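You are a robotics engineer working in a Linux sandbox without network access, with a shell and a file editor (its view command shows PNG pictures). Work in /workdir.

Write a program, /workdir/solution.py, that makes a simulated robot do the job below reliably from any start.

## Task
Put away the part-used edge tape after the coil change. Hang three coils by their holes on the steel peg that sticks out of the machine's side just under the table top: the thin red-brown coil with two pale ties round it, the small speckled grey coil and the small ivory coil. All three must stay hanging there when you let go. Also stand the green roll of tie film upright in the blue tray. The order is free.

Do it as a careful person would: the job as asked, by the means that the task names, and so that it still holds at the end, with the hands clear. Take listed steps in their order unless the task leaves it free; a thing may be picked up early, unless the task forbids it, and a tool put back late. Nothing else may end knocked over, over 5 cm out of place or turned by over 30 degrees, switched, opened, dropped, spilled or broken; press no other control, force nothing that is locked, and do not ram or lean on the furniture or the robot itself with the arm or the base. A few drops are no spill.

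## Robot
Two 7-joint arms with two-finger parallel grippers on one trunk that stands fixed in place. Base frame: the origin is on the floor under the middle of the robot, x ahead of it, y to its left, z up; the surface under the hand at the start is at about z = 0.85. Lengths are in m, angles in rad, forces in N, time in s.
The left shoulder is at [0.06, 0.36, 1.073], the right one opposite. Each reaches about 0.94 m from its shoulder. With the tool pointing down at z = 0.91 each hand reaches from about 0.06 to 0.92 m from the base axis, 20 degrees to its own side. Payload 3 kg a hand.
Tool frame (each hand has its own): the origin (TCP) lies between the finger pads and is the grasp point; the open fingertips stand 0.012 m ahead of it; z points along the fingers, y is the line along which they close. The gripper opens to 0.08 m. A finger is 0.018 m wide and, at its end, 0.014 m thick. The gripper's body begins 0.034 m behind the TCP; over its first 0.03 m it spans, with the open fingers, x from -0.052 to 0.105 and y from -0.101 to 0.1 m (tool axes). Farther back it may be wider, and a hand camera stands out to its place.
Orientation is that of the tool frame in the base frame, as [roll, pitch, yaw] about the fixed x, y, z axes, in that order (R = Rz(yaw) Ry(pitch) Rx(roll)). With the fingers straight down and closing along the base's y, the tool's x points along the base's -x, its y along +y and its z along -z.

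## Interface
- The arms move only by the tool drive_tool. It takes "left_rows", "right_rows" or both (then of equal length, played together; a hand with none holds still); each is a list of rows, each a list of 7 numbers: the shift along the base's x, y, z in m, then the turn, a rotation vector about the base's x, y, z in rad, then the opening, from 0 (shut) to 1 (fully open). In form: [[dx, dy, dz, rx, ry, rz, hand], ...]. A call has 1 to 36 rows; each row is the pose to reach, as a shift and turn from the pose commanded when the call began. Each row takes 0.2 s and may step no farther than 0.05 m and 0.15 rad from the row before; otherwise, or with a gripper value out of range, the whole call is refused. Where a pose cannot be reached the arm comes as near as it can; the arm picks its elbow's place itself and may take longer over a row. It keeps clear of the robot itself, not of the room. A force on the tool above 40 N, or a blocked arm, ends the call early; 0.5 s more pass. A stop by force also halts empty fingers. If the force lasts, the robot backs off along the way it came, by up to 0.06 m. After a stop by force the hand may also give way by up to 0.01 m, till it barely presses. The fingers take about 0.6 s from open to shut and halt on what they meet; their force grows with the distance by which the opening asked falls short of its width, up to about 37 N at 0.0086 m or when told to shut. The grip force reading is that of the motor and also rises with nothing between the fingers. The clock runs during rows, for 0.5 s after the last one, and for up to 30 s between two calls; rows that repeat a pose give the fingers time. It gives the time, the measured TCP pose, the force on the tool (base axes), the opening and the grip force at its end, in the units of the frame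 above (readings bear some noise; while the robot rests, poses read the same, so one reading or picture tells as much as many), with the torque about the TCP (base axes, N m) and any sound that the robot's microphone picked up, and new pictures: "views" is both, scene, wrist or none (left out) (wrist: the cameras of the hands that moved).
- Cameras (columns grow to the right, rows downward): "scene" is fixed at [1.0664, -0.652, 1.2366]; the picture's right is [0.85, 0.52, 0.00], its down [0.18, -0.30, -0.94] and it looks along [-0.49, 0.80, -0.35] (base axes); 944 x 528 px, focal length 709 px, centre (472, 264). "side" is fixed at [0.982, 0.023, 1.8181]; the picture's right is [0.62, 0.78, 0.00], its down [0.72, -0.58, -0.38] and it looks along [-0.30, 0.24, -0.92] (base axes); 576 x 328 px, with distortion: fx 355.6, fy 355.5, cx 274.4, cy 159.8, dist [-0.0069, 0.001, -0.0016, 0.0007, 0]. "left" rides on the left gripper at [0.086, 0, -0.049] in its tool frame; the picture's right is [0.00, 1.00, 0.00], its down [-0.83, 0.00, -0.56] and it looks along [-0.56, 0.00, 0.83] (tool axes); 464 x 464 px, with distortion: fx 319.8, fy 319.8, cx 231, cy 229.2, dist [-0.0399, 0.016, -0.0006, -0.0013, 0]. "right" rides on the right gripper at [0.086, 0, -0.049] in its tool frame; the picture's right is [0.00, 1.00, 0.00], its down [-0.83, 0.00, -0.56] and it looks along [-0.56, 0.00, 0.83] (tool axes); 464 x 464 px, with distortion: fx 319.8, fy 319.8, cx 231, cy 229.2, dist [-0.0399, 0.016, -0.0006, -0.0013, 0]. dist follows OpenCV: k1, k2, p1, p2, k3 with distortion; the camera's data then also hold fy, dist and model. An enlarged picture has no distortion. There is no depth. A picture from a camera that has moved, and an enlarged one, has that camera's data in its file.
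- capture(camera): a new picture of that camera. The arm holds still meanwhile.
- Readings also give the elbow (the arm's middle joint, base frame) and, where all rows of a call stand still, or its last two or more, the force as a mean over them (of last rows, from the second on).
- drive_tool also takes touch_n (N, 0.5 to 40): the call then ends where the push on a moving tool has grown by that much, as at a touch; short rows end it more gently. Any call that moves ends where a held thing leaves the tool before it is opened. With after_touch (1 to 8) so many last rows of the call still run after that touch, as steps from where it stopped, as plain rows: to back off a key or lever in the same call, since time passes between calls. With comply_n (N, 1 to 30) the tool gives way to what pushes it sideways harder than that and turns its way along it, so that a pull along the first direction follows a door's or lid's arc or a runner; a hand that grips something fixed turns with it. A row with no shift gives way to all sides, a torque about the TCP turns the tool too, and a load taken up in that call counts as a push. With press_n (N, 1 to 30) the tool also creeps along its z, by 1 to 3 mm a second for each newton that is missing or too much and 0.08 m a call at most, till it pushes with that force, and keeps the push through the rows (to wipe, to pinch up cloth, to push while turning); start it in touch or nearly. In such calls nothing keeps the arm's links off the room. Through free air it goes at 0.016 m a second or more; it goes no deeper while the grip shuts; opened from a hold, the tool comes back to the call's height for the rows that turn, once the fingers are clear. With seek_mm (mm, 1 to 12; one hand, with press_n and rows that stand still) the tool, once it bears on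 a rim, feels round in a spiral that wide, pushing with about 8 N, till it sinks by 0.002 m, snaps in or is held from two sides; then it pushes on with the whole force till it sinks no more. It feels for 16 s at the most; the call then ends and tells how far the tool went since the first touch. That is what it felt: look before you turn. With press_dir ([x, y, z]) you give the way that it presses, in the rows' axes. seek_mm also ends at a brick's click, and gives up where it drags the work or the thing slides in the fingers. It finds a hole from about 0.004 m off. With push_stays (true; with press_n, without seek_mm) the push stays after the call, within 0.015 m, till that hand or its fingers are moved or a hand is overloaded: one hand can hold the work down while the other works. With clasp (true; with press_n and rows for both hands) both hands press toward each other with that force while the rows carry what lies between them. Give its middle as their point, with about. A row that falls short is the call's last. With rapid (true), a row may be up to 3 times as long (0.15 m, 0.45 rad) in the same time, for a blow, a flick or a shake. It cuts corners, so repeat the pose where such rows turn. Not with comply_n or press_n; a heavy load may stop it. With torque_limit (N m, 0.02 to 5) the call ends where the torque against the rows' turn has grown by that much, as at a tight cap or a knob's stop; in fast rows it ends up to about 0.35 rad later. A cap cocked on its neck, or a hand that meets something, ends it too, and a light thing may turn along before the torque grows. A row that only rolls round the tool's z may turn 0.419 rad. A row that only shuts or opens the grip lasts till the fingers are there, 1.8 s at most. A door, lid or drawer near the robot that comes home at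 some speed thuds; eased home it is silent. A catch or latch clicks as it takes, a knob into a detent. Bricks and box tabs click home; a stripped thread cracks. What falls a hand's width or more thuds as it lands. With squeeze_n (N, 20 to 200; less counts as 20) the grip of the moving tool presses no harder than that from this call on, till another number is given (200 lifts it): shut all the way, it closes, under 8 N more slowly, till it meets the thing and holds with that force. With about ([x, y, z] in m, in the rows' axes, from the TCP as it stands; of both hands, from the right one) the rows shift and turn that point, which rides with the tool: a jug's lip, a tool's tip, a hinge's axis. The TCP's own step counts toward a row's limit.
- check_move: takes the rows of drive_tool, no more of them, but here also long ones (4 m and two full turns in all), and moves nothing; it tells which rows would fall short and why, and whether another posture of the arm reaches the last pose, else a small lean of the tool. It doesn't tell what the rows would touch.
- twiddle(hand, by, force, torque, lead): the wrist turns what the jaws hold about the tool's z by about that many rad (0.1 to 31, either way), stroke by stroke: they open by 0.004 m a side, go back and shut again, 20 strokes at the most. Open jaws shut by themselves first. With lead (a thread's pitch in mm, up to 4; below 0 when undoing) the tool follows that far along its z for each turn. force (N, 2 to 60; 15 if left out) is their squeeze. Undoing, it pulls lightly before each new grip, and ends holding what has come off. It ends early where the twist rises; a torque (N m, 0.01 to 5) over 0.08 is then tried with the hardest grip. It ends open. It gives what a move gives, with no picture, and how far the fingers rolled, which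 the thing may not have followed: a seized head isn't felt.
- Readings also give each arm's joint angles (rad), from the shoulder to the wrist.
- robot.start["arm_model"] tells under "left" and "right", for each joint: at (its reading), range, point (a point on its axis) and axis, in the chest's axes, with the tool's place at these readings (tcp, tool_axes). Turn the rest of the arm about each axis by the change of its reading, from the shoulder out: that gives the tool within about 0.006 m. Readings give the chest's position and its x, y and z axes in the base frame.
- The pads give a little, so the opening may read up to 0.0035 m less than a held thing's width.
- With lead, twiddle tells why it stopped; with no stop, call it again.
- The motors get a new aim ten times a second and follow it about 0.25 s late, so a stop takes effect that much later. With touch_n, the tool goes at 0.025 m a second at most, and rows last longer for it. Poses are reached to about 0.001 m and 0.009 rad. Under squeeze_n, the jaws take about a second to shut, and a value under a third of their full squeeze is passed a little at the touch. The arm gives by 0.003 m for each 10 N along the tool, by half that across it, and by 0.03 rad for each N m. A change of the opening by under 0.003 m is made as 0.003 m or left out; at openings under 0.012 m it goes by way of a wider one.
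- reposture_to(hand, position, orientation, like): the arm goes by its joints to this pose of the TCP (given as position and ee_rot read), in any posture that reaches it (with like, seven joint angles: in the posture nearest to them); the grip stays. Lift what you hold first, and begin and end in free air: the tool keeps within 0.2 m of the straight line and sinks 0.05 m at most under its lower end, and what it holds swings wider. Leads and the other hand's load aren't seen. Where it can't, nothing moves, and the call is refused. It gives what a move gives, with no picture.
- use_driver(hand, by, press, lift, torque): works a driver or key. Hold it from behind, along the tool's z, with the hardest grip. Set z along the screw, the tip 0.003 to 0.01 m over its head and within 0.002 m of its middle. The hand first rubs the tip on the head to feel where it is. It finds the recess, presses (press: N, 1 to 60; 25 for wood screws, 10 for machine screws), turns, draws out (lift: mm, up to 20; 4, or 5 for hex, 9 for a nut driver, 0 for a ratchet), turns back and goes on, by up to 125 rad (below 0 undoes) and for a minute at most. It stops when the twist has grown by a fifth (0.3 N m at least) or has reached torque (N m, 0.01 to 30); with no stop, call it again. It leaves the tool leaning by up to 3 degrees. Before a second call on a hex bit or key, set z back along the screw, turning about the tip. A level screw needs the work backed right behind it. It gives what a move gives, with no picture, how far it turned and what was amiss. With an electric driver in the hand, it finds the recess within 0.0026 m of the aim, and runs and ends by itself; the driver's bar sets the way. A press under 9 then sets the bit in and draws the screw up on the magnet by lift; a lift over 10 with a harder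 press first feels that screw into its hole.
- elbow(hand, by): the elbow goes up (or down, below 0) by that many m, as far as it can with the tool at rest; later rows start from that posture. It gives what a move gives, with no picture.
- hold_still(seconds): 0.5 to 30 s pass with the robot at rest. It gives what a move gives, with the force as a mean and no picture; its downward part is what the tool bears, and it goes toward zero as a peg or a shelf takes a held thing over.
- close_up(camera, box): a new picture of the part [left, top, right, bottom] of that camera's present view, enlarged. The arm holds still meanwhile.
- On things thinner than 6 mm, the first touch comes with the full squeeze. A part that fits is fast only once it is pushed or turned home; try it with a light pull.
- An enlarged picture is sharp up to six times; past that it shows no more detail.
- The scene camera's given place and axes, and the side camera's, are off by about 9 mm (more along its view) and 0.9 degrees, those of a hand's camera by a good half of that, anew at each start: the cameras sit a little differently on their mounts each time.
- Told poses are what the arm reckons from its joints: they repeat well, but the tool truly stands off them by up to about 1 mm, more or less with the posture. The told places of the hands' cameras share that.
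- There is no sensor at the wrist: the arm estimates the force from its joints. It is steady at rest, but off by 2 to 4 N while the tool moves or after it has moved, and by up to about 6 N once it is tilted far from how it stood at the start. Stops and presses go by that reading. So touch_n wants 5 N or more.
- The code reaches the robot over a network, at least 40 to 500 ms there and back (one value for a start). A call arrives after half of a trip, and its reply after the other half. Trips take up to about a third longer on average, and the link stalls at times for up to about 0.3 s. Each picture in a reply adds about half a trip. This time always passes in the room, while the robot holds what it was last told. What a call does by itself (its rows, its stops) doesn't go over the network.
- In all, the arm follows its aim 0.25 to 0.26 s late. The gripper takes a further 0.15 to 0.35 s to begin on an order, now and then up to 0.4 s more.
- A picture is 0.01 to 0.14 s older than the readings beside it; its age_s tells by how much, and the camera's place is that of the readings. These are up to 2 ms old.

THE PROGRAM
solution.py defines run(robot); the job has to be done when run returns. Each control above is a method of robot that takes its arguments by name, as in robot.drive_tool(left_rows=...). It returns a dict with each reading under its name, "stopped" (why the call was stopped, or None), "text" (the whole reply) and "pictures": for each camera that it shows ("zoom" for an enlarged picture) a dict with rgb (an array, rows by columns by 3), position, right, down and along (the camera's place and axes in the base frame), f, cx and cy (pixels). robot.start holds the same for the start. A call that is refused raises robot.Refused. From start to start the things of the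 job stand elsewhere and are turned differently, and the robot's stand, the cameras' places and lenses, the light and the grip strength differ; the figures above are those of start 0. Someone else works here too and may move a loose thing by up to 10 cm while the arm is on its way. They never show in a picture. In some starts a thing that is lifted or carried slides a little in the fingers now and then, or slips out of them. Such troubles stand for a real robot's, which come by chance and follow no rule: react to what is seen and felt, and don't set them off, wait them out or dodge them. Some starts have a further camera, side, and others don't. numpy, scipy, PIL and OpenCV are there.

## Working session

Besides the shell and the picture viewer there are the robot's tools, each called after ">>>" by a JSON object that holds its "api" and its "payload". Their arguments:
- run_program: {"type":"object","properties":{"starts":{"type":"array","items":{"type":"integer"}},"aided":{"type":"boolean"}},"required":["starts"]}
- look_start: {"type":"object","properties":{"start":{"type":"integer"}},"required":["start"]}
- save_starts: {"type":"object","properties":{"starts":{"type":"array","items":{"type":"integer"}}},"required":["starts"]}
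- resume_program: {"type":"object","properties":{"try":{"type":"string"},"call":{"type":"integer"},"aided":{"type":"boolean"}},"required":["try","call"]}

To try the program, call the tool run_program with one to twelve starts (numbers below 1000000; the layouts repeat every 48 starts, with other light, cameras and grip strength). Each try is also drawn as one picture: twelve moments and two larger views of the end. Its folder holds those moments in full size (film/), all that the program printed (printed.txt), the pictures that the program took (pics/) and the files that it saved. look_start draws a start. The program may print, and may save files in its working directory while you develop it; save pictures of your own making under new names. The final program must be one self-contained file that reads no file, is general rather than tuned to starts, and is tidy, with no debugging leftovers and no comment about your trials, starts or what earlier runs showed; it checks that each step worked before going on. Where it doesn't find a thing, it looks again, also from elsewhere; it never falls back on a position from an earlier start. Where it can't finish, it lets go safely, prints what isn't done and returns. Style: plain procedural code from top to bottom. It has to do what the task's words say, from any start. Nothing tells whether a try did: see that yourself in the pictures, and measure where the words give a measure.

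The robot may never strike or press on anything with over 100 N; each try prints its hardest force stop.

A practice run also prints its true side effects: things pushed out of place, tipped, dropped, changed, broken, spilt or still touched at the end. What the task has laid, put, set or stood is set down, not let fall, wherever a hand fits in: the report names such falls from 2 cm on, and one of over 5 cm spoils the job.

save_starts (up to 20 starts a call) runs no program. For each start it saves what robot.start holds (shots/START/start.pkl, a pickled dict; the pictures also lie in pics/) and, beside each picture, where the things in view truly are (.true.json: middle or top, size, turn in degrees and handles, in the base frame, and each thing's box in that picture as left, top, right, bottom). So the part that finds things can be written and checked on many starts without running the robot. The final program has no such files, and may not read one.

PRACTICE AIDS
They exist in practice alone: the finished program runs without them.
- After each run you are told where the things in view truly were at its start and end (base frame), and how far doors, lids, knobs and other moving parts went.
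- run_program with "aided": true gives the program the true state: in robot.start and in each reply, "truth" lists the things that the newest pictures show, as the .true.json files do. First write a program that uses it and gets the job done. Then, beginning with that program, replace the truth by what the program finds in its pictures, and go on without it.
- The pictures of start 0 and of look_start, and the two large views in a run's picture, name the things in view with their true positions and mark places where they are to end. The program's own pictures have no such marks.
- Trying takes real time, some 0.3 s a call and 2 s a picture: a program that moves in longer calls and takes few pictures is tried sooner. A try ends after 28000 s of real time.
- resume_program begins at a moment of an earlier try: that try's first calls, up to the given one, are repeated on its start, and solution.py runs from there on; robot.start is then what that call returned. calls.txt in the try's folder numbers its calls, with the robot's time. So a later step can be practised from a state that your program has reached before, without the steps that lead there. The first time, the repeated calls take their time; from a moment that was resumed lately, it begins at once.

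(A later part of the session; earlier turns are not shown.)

>>> {"api": "run_program", "payload": {"starts": [53,59,76,74,80,124,96,97,98,99,100,101], "aided": true}}

```text
start 53: the program ran to its end; ended at 370 s after 160 calls; force stops 0; side effects: none; picture: runs/023_start53/film.png
truly, at the start (base frame, m): red-brown tape coil middle [0.551, 0.311, 0.861], turned -135.0 degrees; coil peg top [0.578, 0.012, 0.757], turned -45.0 degrees; small grey tape coil middle [0.705, 0.11, 0.859], turned -129.0 degrees; small ivory tape coil middle [0.864, 0.403, 0.866], turned 172.0 degrees; green tie film roll middle [0.799, 0.621, 0.886], turned -168.0 degrees; offcut tray top [0.679, 0.562, 0.854], turned 139.0 degrees; tape offcut middle [0.644, 0.541, 0.854], turned 139.0 degrees; tape offcut middle [0.67, 0.552, 0.854], turned 139.0 degrees; blue offcut tray middle [0.679, 0.562, 0.872], turned 139.0 degrees; tape offcut middle [0.681, 0.578, 0.854], turned 139.0 degrees; tape offcut middle [0.706, 0.589, 0.854], turned 139.0 degrees; hard felt pad middle [0.933, 0.184, 0.862], turned -55.0 degrees
truly, at the end (base frame, m): red-brown tape coil middle [0.583, 0.017, 0.658], turned -47.0 degrees; coil peg top [0.578, 0.012, 0.757], turned -45.0 degrees; small grey tape coil middle [0.604, 0.038, 0.679], turned -44.0 degrees; small ivory tape coil middle [0.56, -0.005, 0.693], turned 160.0 degrees; green tie film roll middle [0.68, 0.563, 0.891], turned -161.0 degrees; offcut tray top [0.679, 0.562, 0.854], turned 139.0 degrees
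truly, parts that move: orange tape tip turns from -60 (shut) to 60 (open) degrees: -0 at the start, -0 to -0 on the way, -0 at the end; edge cleaner spray bottle trigger turns from 0 (shut) to 20 (open) degrees: -0 at the start, -0 to -0 on the way, -0 at the end
setback in hang_coil grey: the grip failed
t 370, 32 pictures

start 59: the program ran to its end; ended at 360 s after 157 calls; force stops 0; side effects: none; picture: runs/023_start59/film.png
truly, at the start (base frame, m): red-brown tape coil middle [0.488, 0.12, 0.861], turned -136.0 degrees; coil peg top [0.578, -0.2, 0.757], turned -45.0 degrees; small grey tape coil middle [0.756, -0.131, 0.859], turned 105.0 degrees; small ivory tape coil middle [0.856, 0.188, 0.866], turned -139.0 degrees; green tie film roll middle [0.918, 0.421, 0.886], turned -49.0 degrees; offcut tray top [0.657, 0.305, 0.854], turned 126.0 degrees; tape offcut middle [0.618, 0.292, 0.854], turned 126.0 degrees; blue offcut tray middle [0.657, 0.305, 0.872], turned 126.0 degrees; tape offcut middle [0.645, 0.297, 0.854], turned 126.0 degrees; tape offcut middle [0.662, 0.32, 0.854], turned 126.0 degrees; tape offcut middle [0.689, 0.325, 0.854], turned 126.0 degrees; lid middle [0.848, 0.509, 0.974], turned 135.0 degrees
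truly, at the end (base frame, m): red-brown tape coil middle [0.582, -0.196, 0.659], turned -46.0 degrees; coil peg top [0.578, -0.2, 0.757], turned -45.0 degrees; small grey tape coil middle [0.603, -0.175, 0.679], turned 155.0 degrees; small ivory tape coil middle [0.559, -0.218, 0.693], turned -53.0 degrees; green tie film roll middle [0.656, 0.306, 0.891], turned -72.0 degrees; offcut tray top [0.657, 0.305, 0.854], turned 126.0 degrees
truly, parts that move: edge cleaner spray bottle trigger turns from 0 (shut) to 20 (open) degrees: -0 at the start, -0 to -0 on the way, -0 at the end
setback in hang_coil grey: it is no longer where it was
t 360, 32 pictures

start 76: the program ran to its end; ended at 439 s after 187 calls; force stops 0; side effects: none; picture: runs/023_start76/film.png
truly, at the start (base frame, m): red-brown tape coil middle [0.422, 0.299, 0.861], turned 46.0 degrees; coil peg top [0.436, 0.012, 0.757], turned -45.0 degrees; small grey tape coil middle [0.628, 0.028, 0.859], turned 33.0 degrees; small ivory tape coil middle [0.714, 0.361, 0.866], turned -135.0 degrees; green tie film roll middle [0.745, 0.619, 0.886], turned 167.0 degrees; offcut tray top [0.555, 0.588, 0.854], turned -119.0 degrees; part label middle [0.834, -0.042, 0.868], turned -135.0 degrees; oak drawer panel middle [0.834, -0.042, 0.859], turned -135.0 degrees; hard felt pad middle [0.792, 0.184, 0.862], turned -55.0 degrees; tape offcut middle [0.54, 0.586, 0.854], turned -119.0 degrees; blue offcut tray middle [0.555, 0.588, 0.872], turned -119.0 degrees; tape offcut middle [0.523, 0.608, 0.854], turned -119.0 degrees; tape offcut middle [0.583, 0.557, 0.854], turned -119.0 degrees; tape offcut middle [0.567, 0.58, 0.854], turned -119.0 degrees; shelf label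 middle [0.914, 0.201, 0.868], turned -132.0 degrees; orange tape tip middle [0.9, -0.238, 0.861], turned to -0.0 degrees (shut -60.0, open 60.0)
truly, at the end (base frame, m): red-brown tape coil middle [0.445, 0.021, 0.658], turned 133.0 degrees; coil peg top [0.436, 0.012, 0.757], turned -45.0 degrees; small grey tape coil middle [0.468, 0.043, 0.678], turned 136.0 degrees; small ivory tape coil middle [0.419, -0.005, 0.693], turned -49.0 degrees; green tie film roll middle [0.554, 0.587, 0.891], turned 101.0 degrees; offcut tray top [0.555, 0.588, 0.854], turned -119.0 degrees; tape offcut middle [0.523, 0.608, 0.854], turned -119.0 degrees; tape offcut middle [0.54, 0.586, 0.854], turned -119.0 degrees; blue offcut tray middle [0.555, 0.588, 0.872], turned -119.0 degrees; tape offcut middle [0.567, 0.58, 0.854], turned -119.0 degrees; tape offcut middle [0.583, 0.557, 0.854], turned -119.0 degrees
truly, parts that move: orange tape tip turns from -60 (shut) to 60 (open) degrees: -0 at the start, -0 to -0 on the way, -0 at the end; loose tape end turns from -60 (shut) to 60 (open) degrees: -0 at the start, -0 to -0 on the way, 0 at the end; loose tape end turns from -60 (shut) to 60 (open) degrees: 0 at the start, 0 to 0 on the way, 0 at the end; loose tape end turns from -60 (shut) to 60 (open) degrees: 0 at the start, 0 to 0 on the way, 0 at the end; edge cleaner spray bottle trigger turns from 0 (shut) to 20 (open) degrees: -0 at the start, -0 to -0 on the way, -0 at the end
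setback in hang_coil grey: it slipped out of the fingers
setback in hang_coil ivory: it slipped out of the fingers
setback in hang_coil ivory: it slipped out of the fingers
t 439, 36 pictures

start 74: the program ran to its end; ended at 336 s after 151 calls; force stops 0; side effects: none; picture: runs/023_start74/film.png
truly, at the start (base frame, m): red-brown tape coil middle [0.516, 0.215, 0.861], turned -144.0 degrees; coil peg top [0.578, -0.129, 0.757], turned -45.0 degrees; small grey tape coil middle [0.711, -0.046, 0.859], turned -28.0 degrees; small ivory tape coil middle [0.853, 0.197, 0.866], turned -45.0 degrees; green tie film roll middle [0.924, 0.469, 0.886], turned 22.0 degrees; offcut tray top [0.708, 0.441, 0.854], turned 29.0 degrees; blue offcut tray middle [0.708, 0.441, 0.872], turned 29.0 degrees; tape offcut middle [0.724, 0.406, 0.854], turned 29.0 degrees; tape offcut middle [0.702, 0.453, 0.854], turned 29.0 degrees; tape offcut middle [0.722, 0.434, 0.854], turned 29.0 degrees; tape offcut middle [0.7, 0.481, 0.854], turned 29.0 degrees; lid middle [0.849, 0.58, 0.974], turned 135.0 degrees
truly, at the end (base frame, m): red-brown tape coil middle [0.583, -0.124, 0.658], turned -46.0 degrees; coil peg top [0.578, -0.129, 0.757], turned -45.0 degrees; small grey tape coil middle [0.603, -0.104, 0.679], turned 127.0 degrees; small ivory tape coil middle [0.559, -0.148, 0.693], turned -26.0 degrees; green tie film roll middle [0.706, 0.442, 0.891], turned 53.0 degrees; offcut tray top [0.708, 0.441, 0.854], turned 29.0 degrees
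truly, parts that move: edge cleaner spray bottle trigger turns from 0 (shut) to 20 (open) degrees: -0 at the start, -0 to -0 on the way, -0 at the end
t 336, 30 pictures

start 80: the program ran to its end; ended at 385 s after 150 calls; force stops 0; side effects: none; picture: runs/023_start80/film.png
truly, at the start (base frame, m): red-brown tape coil middle [0.576, 0.118, 0.861], turned -127.0 degrees; coil peg top [0.578, -0.129, 0.757], turned -45.0 degrees; small grey tape coil middle [0.776, -0.055, 0.859], turned 128.0 degrees; small ivory tape coil middle [0.883, 0.213, 0.866], turned 131.0 degrees; green tie film roll middle [0.97, 0.464, 0.886], turned 74.0 degrees; offcut tray top [0.667, 0.424, 0.854], turned 26.0 degrees; blue offcut tray middle [0.667, 0.424, 0.872], turned 26.0 degrees; tape offcut middle [0.682, 0.389, 0.854], turned 26.0 degrees; tape offcut middle [0.662, 0.437, 0.854], turned 26.0 degrees; tape offcut middle [0.681, 0.417, 0.854], turned 26.0 degrees; tape offcut middle [0.661, 0.465, 0.854], turned 26.0 degrees; hard felt pad middle [0.933, 0.043, 0.862], turned -55.0 degrees
truly, at the end (base frame, m): red-brown tape coil middle [0.582, -0.125, 0.658], turned -44.0 degrees; coil peg top [0.578, -0.129, 0.757], turned -45.0 degrees; small grey tape coil middle [0.609, -0.098, 0.678], turned -70.0 degrees; small ivory tape coil middle [0.56, -0.147, 0.693], turned 154.0 degrees; green tie film roll middle [0.667, 0.424, 0.891], turned 74.0 degrees; offcut tray top [0.667, 0.424, 0.854], turned 26.0 degrees
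t 385, 30 pictures

start 124: the program ran to its end; ended at 340 s after 150 calls; force stops 0; side effects: none; picture: runs/023_start124/film.png
truly, at the start (base frame, m): red-brown tape coil middle [0.422, 0.299, 0.861], turned 46.0 degrees; coil peg top [0.436, 0.012, 0.757], turned -45.0 degrees; small grey tape coil middle [0.628, 0.028, 0.859], turned 33.0 degrees; small ivory tape coil middle [0.714, 0.361, 0.866], turned -135.0 degrees; green tie film roll middle [0.745, 0.619, 0.886], turned 167.0 degrees; offcut tray top [0.555, 0.588, 0.854], turned -119.0 degrees; tape offcut middle [0.523, 0.608, 0.854], turned -119.0 degrees; tape offcut middle [0.54, 0.586, 0.854], turned -119.0 degrees; blue offcut tray middle [0.555, 0.588, 0.872], turned -119.0 degrees; tape offcut middle [0.567, 0.58, 0.854], turned -119.0 degrees; tape offcut middle [0.583, 0.557, 0.854], turned -119.0 degrees; lid middle [0.707, 0.721, 0.974], turned 135.0 degrees; glue pellet jar middle [0.707, 0.721, 0.914], turned 135.0 degrees; part label middle [0.834, -0.042, 0.868], turned -135.0 degrees; oak drawer panel middle [0.834, -0.042, 0.859], turned -135.0 degrees; hard felt pad middle [0.792, 0.184, 0.862], turned -55.0 degrees
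truly, at the end (base frame, m): red-brown tape coil middle [0.447, 0.023, 0.658], turned 134.0 degrees; coil peg top [0.436, 0.012, 0.757], turned -45.0 degrees; small grey tape coil middle [0.467, 0.043, 0.677], turned 136.0 degrees; small ivory tape coil middle [0.419, -0.005, 0.692], turned -46.0 degrees; green tie film roll middle [0.555, 0.586, 0.891], turned 100.0 degrees; offcut tray top [0.555, 0.588, 0.854], turned -119.0 degrees; tape offcut middle [0.523, 0.608, 0.854], turned -119.0 degrees; tape offcut middle [0.54, 0.586, 0.854], turned -119.0 degrees; blue offcut tray middle [0.555, 0.588, 0.872], turned -119.0 degrees; tape offcut middle [0.567, 0.58, 0.854], turned -119.0 degrees; tape offcut middle [0.583, 0.557, 0.854], turned -119.0 degrees
truly, parts that move: orange tape tip turns from -60 (shut) to 60 (open) degrees: -0 at the start, -0 to -0 on the way, -0 at the end; loose tape end turns from -60 (shut) to 60 (open) degrees: -0 at the start, -0 to -0 on the way, 0 at the end; loose tape end turns from -60 (shut) to 60 (open) degrees: 0 at the start, 0 to 0 on the way, 0 at the end; loose tape end turns from -60 (shut) to 60 (open) degrees: 0 at the start, 0 to 0 on the way, 0 at the end; edge cleaner spray bottle trigger turns from 0 (shut) to 20 (open) degrees: -0 at the start, -0 to -0 on the way, -0 at the end
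t 340, 30 pictures

start 96: the program ran to its end; ended at 342 s after 151 calls; force stops 0; side effects: none; picture: runs/023_start96/film.png
truly, at the start (base frame, m): red-brown tape coil middle [0.527, 0.228, 0.861], turned 130.0 degrees; coil peg top [0.578, -0.059, 0.757], turned -45.0 degrees; small grey tape coil middle [0.774, -0.013, 0.859], turned -23.0 degrees; small ivory tape coil middle [0.816, 0.308, 0.866], turned 122.0 degrees; green tie film roll middle [0.913, 0.489, 0.886], turned -65.0 degrees; offcut tray top [0.742, 0.571, 0.854], turned 130.0 degrees; tape offcut middle [0.704, 0.556, 0.854], turned 130.0 degrees; hard felt pad middle [0.933, 0.113, 0.862], turned -55.0 degrees
truly, at the end (base frame, m): red-brown tape coil middle [0.584, -0.052, 0.658], turned 155.0 degrees; coil peg top [0.578, -0.059, 0.757], turned -45.0 degrees; small grey tape coil middle [0.603, -0.033, 0.679], turned 127.0 degrees; small ivory tape coil middle [0.56, -0.076, 0.693], turned 141.0 degrees; green tie film roll middle [0.741, 0.571, 0.891], turned -65.0 degrees; offcut tray top [0.742, 0.571, 0.854], turned 130.0 degrees
truly, parts that move: orange tape tip turns from -60 (shut) to 60 (open) degrees: -0 at the start, -0 to -0 on the way, -0 at the end; edge cleaner spray bottle trigger turns from 0 (shut) to 20 (open) degrees: -0 at the start, -0 to -0 on the way, -0 at the end
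t 342, 30 pictures

start 97: the program ran to its end; ended at 461 s after 175 calls; force stops 0; side effects: none; picture: runs/023_start97/film.png
truly, at the start (base frame, m): red-brown tape coil middle [0.552, 0.028, 0.861], turned -135.0 degrees; coil peg top [0.578, -0.271, 0.757], turned -45.0 degrees; small grey tape coil middle [0.702, -0.191, 0.859], turned 141.0 degrees; small ivory tape coil middle [0.841, 0.094, 0.866], turned 157.0 degrees; green tie film roll middle [0.93, 0.336, 0.886], turned -7.0 degrees; offcut tray top [0.717, 0.334, 0.854], turned 62.0 degrees; tape offcut middle [0.688, 0.363, 0.854], turned 62.0 degrees; blue offcut tray middle [0.717, 0.334, 0.872], turned 62.0 degrees; tape offcut middle [0.705, 0.341, 0.854], turned 62.0 degrees; tape offcut middle [0.732, 0.336, 0.854], turned 62.0 degrees; tape offcut middle [0.749, 0.314, 0.854], turned 62.0 degrees; lid middle [0.848, 0.439, 0.974], turned 135.0 degrees; glue pellet jar middle [0.848, 0.439, 0.914], turned 135.0 degrees
truly, at the end (base frame, m): red-brown tape coil middle [0.581, -0.265, 0.658], turned -45.0 degrees; coil peg top [0.578, -0.271, 0.757], turned -45.0 degrees; small grey tape coil middle [0.608, -0.24, 0.678], turned -52.0 degrees; small ivory tape coil middle [0.56, -0.288, 0.693], turned -79.0 degrees; green tie film roll middle [0.715, 0.336, 0.891], turned -11.0 degrees; offcut tray top [0.717, 0.334, 0.854], turned 62.0 degrees
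truly, parts that move: edge cleaner spray bottle trigger turns from 0 (shut) to 20 (open) degrees: -0 at the start, -0 to -0 on the way, -0 at the end
setback in hang_coil grey: the grip failed
t 460, 34 pictures

start 98: the program ran to its end; ended at 381 s after 157 calls; force stops 0; side effects: none; picture: runs/023_start98/film.png
truly, at the start (base frame, m): red-brown tape coil middle [0.463, 0.322, 0.861], turned -152.0 degrees; coil peg top [0.507, 0.012, 0.757], turned -45.0 degrees; small grey tape coil middle [0.682, 0.112, 0.859], turned -64.0 degrees; small ivory tape coil middle [0.812, 0.354, 0.866], turned 36.0 degrees; green tie film roll middle [0.863, 0.562, 0.886], turned 12.0 degrees; offcut tray top [0.612, 0.565, 0.854], turned 37.0 degrees; blue offcut tray middle [0.612, 0.565, 0.872], turned 37.0 degrees; tape offcut middle [0.604, 0.577, 0.854], turned 37.0 degrees; tape offcut middle [0.598, 0.604, 0.854], turned 37.0 degrees; tape offcut middle [0.632, 0.533, 0.854], turned 37.0 degrees; tape offcut middle [0.627, 0.56, 0.854], turned 37.0 degrees; hard felt pad middle [0.863, 0.184, 0.862], turned -55.0 degrees; part label middle [0.905, -0.042, 0.868], turned -135.0 degrees; oak drawer panel middle [0.905, -0.042, 0.859], turned -135.0 degrees
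truly, at the end (base frame, m): red-brown tape coil middle [0.511, 0.016, 0.659], turned -48.0 degrees; coil peg top [0.507, 0.012, 0.757], turned -45.0 degrees; small grey tape coil middle [0.533, 0.038, 0.679], turned -25.0 degrees; small ivory tape coil middle [0.49, -0.005, 0.693], turned 132.0 degrees; green tie film roll middle [0.61, 0.564, 0.891], turned 12.0 degrees; offcut tray top [0.612, 0.565, 0.854], turned 37.0 degrees; tape offcut middle [0.598, 0.604, 0.854], turned 37.0 degrees; tape offcut middle [0.604, 0.577, 0.854], turned 37.0 degrees; blue offcut tray middle [0.612, 0.565, 0.872], turned 37.0 degrees; tape offcut middle [0.627, 0.56, 0.854], turned 37.0 degrees; tape offcut middle [0.632, 0.533, 0.854], turned 37.0 degrees
truly, parts that move: orange tape tip turns from -60 (shut) to 60 (open) degrees: -0 at the start, -0 to -0 on the way, -0 at the end; edge cleaner spray bottle trigger turns from 0 (shut) to 20 (open) degrees: -0 at the start, -0 to -0 on the way, -0 at the end
t 381, 32 pictures

start 99: the program ran to its end; ended at 416 s after 193 calls; force stops 0; side effects: none; picture: runs/023_start99/film.png
truly, at the start (base frame, m): red-brown tape coil middle [0.525, 0.197, 0.861], turned 57.0 degrees; coil peg top [0.578, -0.129, 0.757], turned -45.0 degrees; small grey tape coil middle [0.721, -0.019, 0.859], turned -25.0 degrees; small ivory tape coil middle [0.847, 0.256, 0.866], turned -37.0 degrees; green tie film roll middle [0.92, 0.502, 0.886], turned -154.0 degrees; offcut tray top [0.696, 0.441, 0.854], turned -15.0 degrees; tape offcut middle [0.683, 0.406, 0.854], turned -15.0 degrees; blue offcut tray middle [0.696, 0.441, 0.872], turned -15.0 degrees; tape offcut middle [0.701, 0.427, 0.854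], turned -15.0 degrees; tape offcut middle [0.7, 0.455, 0.854], turned -15.0 degrees; tape offcut middle [0.718, 0.476, 0.854], turned -15.0 degrees; lid middle [0.848, 0.58, 0.974], turned 135.0 degrees
truly, at the end (base frame, m): red-brown tape coil middle [0.586, -0.122, 0.658], turned 136.0 degrees; coil peg top [0.578, -0.129, 0.757], turned -45.0 degrees; small grey tape coil middle [0.604, -0.103, 0.679], turned 128.0 degrees; small ivory tape coil middle [0.561, -0.146, 0.693], turned -39.0 degrees; green tie film roll middle [0.695, 0.443, 0.891], turned -147.0 degrees; offcut tray top [0.696, 0.441, 0.854], turned -15.0 degrees
truly, parts that move: edge cleaner spray bottle trigger turns from 0 (shut) to 20 (open) degrees: -0 at the start, -0 to -0 on the way, -0 at the end
setback in hang_coil grey: it slipped out of the fingers
setback in hang_coil grey: it slipped out of the fingers
setback in hang_coil red: it slipped out of the fingers
t 416, 39 pictures

start 100: the program ran to its end; ended at 392 s after 182 calls; force stops 0; side effects: none; picture: runs/023_start100/film.png
truly, at the start (base frame, m): red-brown tape coil middle [0.552, 0.17, 0.861], turned -135.0 degrees; coil peg top [0.578, -0.129, 0.757], turned -45.0 degrees; small grey tape coil middle [0.738, -0.046, 0.859], turned 34.0 degrees; small ivory tape coil middle [0.856, 0.219, 0.866], turned -135.0 degrees; green tie film roll middle [0.911, 0.393, 0.886], turned 115.0 degrees; offcut tray top [0.742, 0.473, 0.854], turned 117.0 degrees; tape offcut middle [0.701, 0.467, 0.854], turned 117.0 degrees; tape offcut middle [0.729, 0.468, 0.854], turned 117.0 degrees; blue offcut tray middle [0.742, 0.473, 0.872], turned 117.0 degrees; tape offcut middle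 [0.749, 0.487, 0.854], turned 117.0 degrees; tape offcut middle [0.777, 0.488, 0.854], turned 117.0 degrees; lid middle [0.848, 0.58, 0.974], turned 135.0 degrees; part label middle [0.976, -0.184, 0.868], turned -135.0 degrees; hard felt pad middle [0.933, 0.043, 0.862], turned -55.0 degrees; oak drawer panel middle [0.976, -0.184, 0.859], turned -135.0 degrees
truly, at the end (base frame, m): red-brown tape coil middle [0.593, -0.114, 0.657], turned -47.0 degrees; coil peg top [0.578, -0.129, 0.757], turned -45.0 degrees; small grey tape coil middle [0.609, -0.098, 0.678], turned 135.0 degrees; small ivory tape coil middle [0.56, -0.147, 0.693], turned -46.0 degrees; green tie film roll middle [0.741, 0.474, 0.891], turned 115.0 degrees; offcut tray top [0.742, 0.473, 0.854], turned 117.0 degrees
truly, parts that move: edge cleaner spray bottle trigger turns from 0 (shut) to 20 (open) degrees: -0 at the start, -0 to -0 on the way, -0 at the end
setback in hang_coil ivory: it slipped out of the fingers
setback in hang_coil ivory: it slipped out of the fingers
setback in hang_coil ivory: it slipped out of the fingers
t 392, 38 pictures

start 101: the program ran to its end; ended at 405 s after 157 calls; force stops 0; side effects: none; picture: runs/023_start101/film.png
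truly, at the start (base frame, m): red-brown tape coil middle [0.552, 0.311, 0.861], turned -135.0 degrees; coil peg top [0.578, 0.012, 0.757], turned -45.0 degrees; small grey tape coil middle [0.705, 0.11, 0.859], turned -129.0 degrees; small ivory tape coil middle [0.864, 0.403, 0.866], turned 172.0 degrees; green tie film roll middle [0.799, 0.621, 0.886], turned -168.0 degrees; offcut tray top [0.68, 0.562, 0.854], turned 139.0 degrees; tape offcut middle [0.644, 0.541, 0.854], turned 139.0 degrees; tape offcut middle [0.67, 0.552, 0.854], turned 139.0 degrees; blue offcut tray middle [0.68, 0.562, 0.872], turned 139.0 degrees; tape offcut middle [0.681, 0.578, 0.854], turned 139.0 degrees
truly, at the end (base frame, m): red-brown tape coil middle [0.581, 0.016, 0.659], turned -47.0 degrees; coil peg top [0.578, 0.012, 0.757], turned -45.0 degrees; small grey tape coil middle [0.608, 0.042, 0.678], turned -45.0 degrees; small ivory tape coil middle [0.563, -0.003, 0.693], turned 154.0 degrees; green tie film roll middle [0.678, 0.561, 0.891], turned -157.0 degrees; offcut tray top [0.68, 0.562, 0.854], turned 139.0 degrees
truly, parts that move: edge cleaner spray bottle trigger turns from 0 (shut) to 20 (open) degrees: -0 at the start, -0 to -0 on the way, -0 at the end
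t 405, 32 pictures
```

```bash
cd /workdir && grep -H 'SEE shift' runs/023*/trace.txt | sed 's/runs.023_//; s/.trace.txt:SEE shift//' | awk '{printf "%s %s | %.0f %.0f %.0f | %.0f %.0f %.0f | %.1f\n",$1,$2,$3,$4,$5,$6,$7,$8,$9}'; grep -h 'SEE stud' runs/023*/trace.txt | awk '{printf "%s %s %s %s; ",$7,$9,$10,$11}'; echo; grep -h 'SEE hanging' runs/023*/trace.txt | awk '{print $3,$7}' | sort | awk '{a[$1]=a[$1]" "$2} END{for(k in a) print k, a[k]}'; for s in 53 59; do grep -A3 -E 'PIC.*(locate_roll|approach)' runs/023_start$s/trace.txt | grep -E 'SEE (coil|roll|tray)' | cut -c1-70; done; grep -l 'out of reach' runs/023*/trace.txt; grep -H 'SEE thread red' runs/023*/trace.txt | cut -c1-80; grep -E 'hang_coil>thread' runs/023_start124/trace.txt | cut -c1-150
```

```text
start100 left | -3 -4 -15 | -0 -2 0 | 3.4
start100 right | 3 -2 1 | -2 2 -0 | 1.3
start101 left | -0 0 -12 | -3 4 0 | 2.8
start101 right | -3 0 -4 | 5 -4 0 | 2.2
start124 left | 2 0 3 | -9 8 -0 | 1.7
start124 right | -3 0 -4 | -9 -5 -0 | 3.0
start53 left | -3 4 -3 | -2 2 0 | 1.9
start53 right | 1 -4 9 | 8 8 0 | 3.3
start59 left | 1 -11 9 | -4 9 -1 | 4.2
start59 right | -1 -2 -3 | -1 2 0 | 1.0
start74 left | -2 -0 -7 | 2 -2 0 | 1.7
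start74 right | 1 -1 -0 | 6 3 0 | 2.3
start76 left | 0 -2 -1 | 16 -4 -0 | 1.9
start76 right | 0 -2 -5 | 4 5 0 | 2.3
start80 left | -2 -3 -2 | -5 -1 0 | 1.1
start80 right | 2 -1 -7 | -4 6 -0 | 2.0
start96 left | -0 -3 -4 | 2 -2 0 | 1.2
start96 right | 1 -6 2 | 0 7 -0 | 1.7
start97 left | -4 2 8 | -8 -0 0 | 2.2
start97 right | -1 -0 -0 | -3 -7 0 | 1.2
start98 left | 4 -0 -7 | 1 6 -0 | 1.9
start98 right | 1 4 -5 | -6 1 0 | 2.8
start99 left | -1 5 -8 | -4 -4 0 | 2.3
start99 right | -1 6 -7 | -7 0 -0 | 2.2
0.47 -61 -0 18; 0.45 -61 -0 19; 0.51 -59 -0 20; 0.50 -61 -2 19; 0.47 -61 -1 17; 0.48 -61 -0 18; 0.46 -61 -2 19; 0.47 -62 -0 18; 0.47 -59 1 17; 0.45 -60 -2 18; 0.47 -60 -0 17; 0.50 -61 -1 17; 
red  0.26 0.33 0.33 0.34 0.35 0.35 0.35 0.35 0.36 0.36 0.36 0.37
grey  0.26 0.27 0.27 0.28 0.30 0.31 0.32 0.32 0.33 0.35 0.36 0.36
ivory  0.26 0.26 0.26 0.26 0.27 0.27 0.27 0.28 0.29 0.29 0.29 0.31
SEE coil grey 0.706 0.110 0.868 0.44 err 1 0 9
SEE coil grey 0.758 0.070 0.868 0.45 err 1 1 9
SEE coil red 0.552 0.313 0.872 0.31 err 1 2 11
SEE coil ivory 0.866 0.404 0.882 0.33 err 2 1 16
SEE coil ivory 0.618 0.193 0.882 0.33 err 1 1 16
SEE tray tray 0.680 0.563 0.850 0.09 err 1 1 -4
SEE roll roll 0.802 0.621 0.886 0.06 err 3 -0 0
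SEE roll roll 0.800 0.621 0.886 0.04 err 1 -0 0
SEE tray tray 0.680 0.562 0.850 0.11 err 1 0 -4
SEE roll roll 0.682 0.563 0.891 0.11 err 2 0 0
SEE coil grey 0.757 -0.095 0.868 0.46 err 1 -10 9
SEE coil grey 0.757 -0.032 0.868 0.48 err 0 -0 9
SEE coil red 0.488 0.121 0.872 0.31 err 0 1 11
SEE coil ivory 0.854 0.190 0.882 0.33 err -2 2 16
SEE coil ivory 0.562 0.037 0.882 0.33 err 1 -1 16
SEE tray tray 0.655 0.306 0.850 0.04 err -2 1 -4
SEE roll roll 0.922 0.423 0.886 0.06 err 4 2 0
SEE roll roll 0.917 0.421 0.886 0.10 err -1 -0 0
SEE tray tray 0.657 0.306 0.850 0.07 err 0 1 -4
SEE roll roll 0.657 0.308 0.891 0.15 err 1 2 0
runs/023_start100/trace.txt:SEE thread red 0.085 0.087 -0.002 -0.007 0.00 
runs/023_start101/trace.txt:SEE thread red 0.086 0.087 -0.003 -0.004 0.00 
runs/023_start124/trace.txt:SEE thread red 0.087 0.087 0.005 0.003 0.00 
runs/023_start53/trace.txt:SEE thread red 0.087 0.087 -0.004 -0.004 0.00 
runs/023_start59/trace.txt:SEE thread red 0.087 0.087 -0.007 -0.005 0.00 
runs/023_start74/trace.txt:SEE thread red 0.086 0.087 0.012 0.011 0.00 
runs/023_start76/trace.txt:SEE thread red 0.087 0.087 0.007 0.007 0.00 
runs/023_start80/trace.txt:SEE thread red 0.086 0.087 0.006 0.008 0.00 
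runs/023_start96/trace.txt:SEE thread red 0.087 0.087 0.004 0.005 0.00 
runs/023_start97/trace.txt:SEE thread red 0.086 0.087 0.011 0.011 0.00 
runs/023_start98/trace.txt:SEE thread red 0.086 0.087 -0.001 -0.002 0.00 
runs/023_start99/trace.txt:SEE thread red 0.087 0.087 0.025 0.022 0.00 
  r t89 hang_coil>thread p 0.394 -0.179 0.772 e 0.7/0.005 q 0.17 0.60 -0.15 2.56 1.67 1.43 -0.82 F -2 0 -1 w 0.0198 g30  
  r t93 hang_coil>thread p 0.457 -0.200 0.730 e 0.2/0.002 q -0.09 0.83 0.07 2.56 2.31 1.61 -0.23 F 0 0 -1 w 0.0198 g30  
  r t112 hang_coil>thread p 0.399 -0.148 0.693 e 0.7/0.001 q -0.03 1.00 0.15 2.57 2.40 1.72 -0.38 F -0 2 -0 w 0.0518 g0  
  r t160 hang_coil>thread p 0.402 -0.197 0.769 e 0.4/0.002 q 0.30 0.59 -0.30 2.52 1.58 1.42 -0.84 F -1 -1 -6 w 0.0281 g30  
  r t164 hang_coil>thread p 0.477 -0.221 0.721 e 0.6/0.008 q -0.01 0.85 -0.02 2.51 2.32 1.64 -0.15 F -2 1 -6 w 0.0281 g30  
  r t182 hang_coil>thread p 0.418 -0.169 0.674 e 0.3/0.005 q 0.04 1.04 0.05 2.50 2.40 1.76 -0.30 F 0 1 -2 w 0.0626 g0  
  r t259 hang_coil>thread p 0.382 -0.179 0.773 e 0.3/0.007 q 0.23 0.59 -0.20 2.59 1.69 1.45 -0.83 F -2 -1 -2 w 0.0184 g29  
  r t263 hang_coil>thread p 0.447 -0.197 0.737 e 0.5/0.005 q -0.03 0.80 0.04 2.61 2.34 1.64 -0.21 F -3 1 -2 w 0.0184 g30  
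  r t278 hang_coil>thread p 0.390 -0.145 0.701 e 0.7/0.004 q 0.04 0.98 0.12 2.61 2.46 1.76 -0.36 F -1 3 -2 w 0.0526 g0  
```

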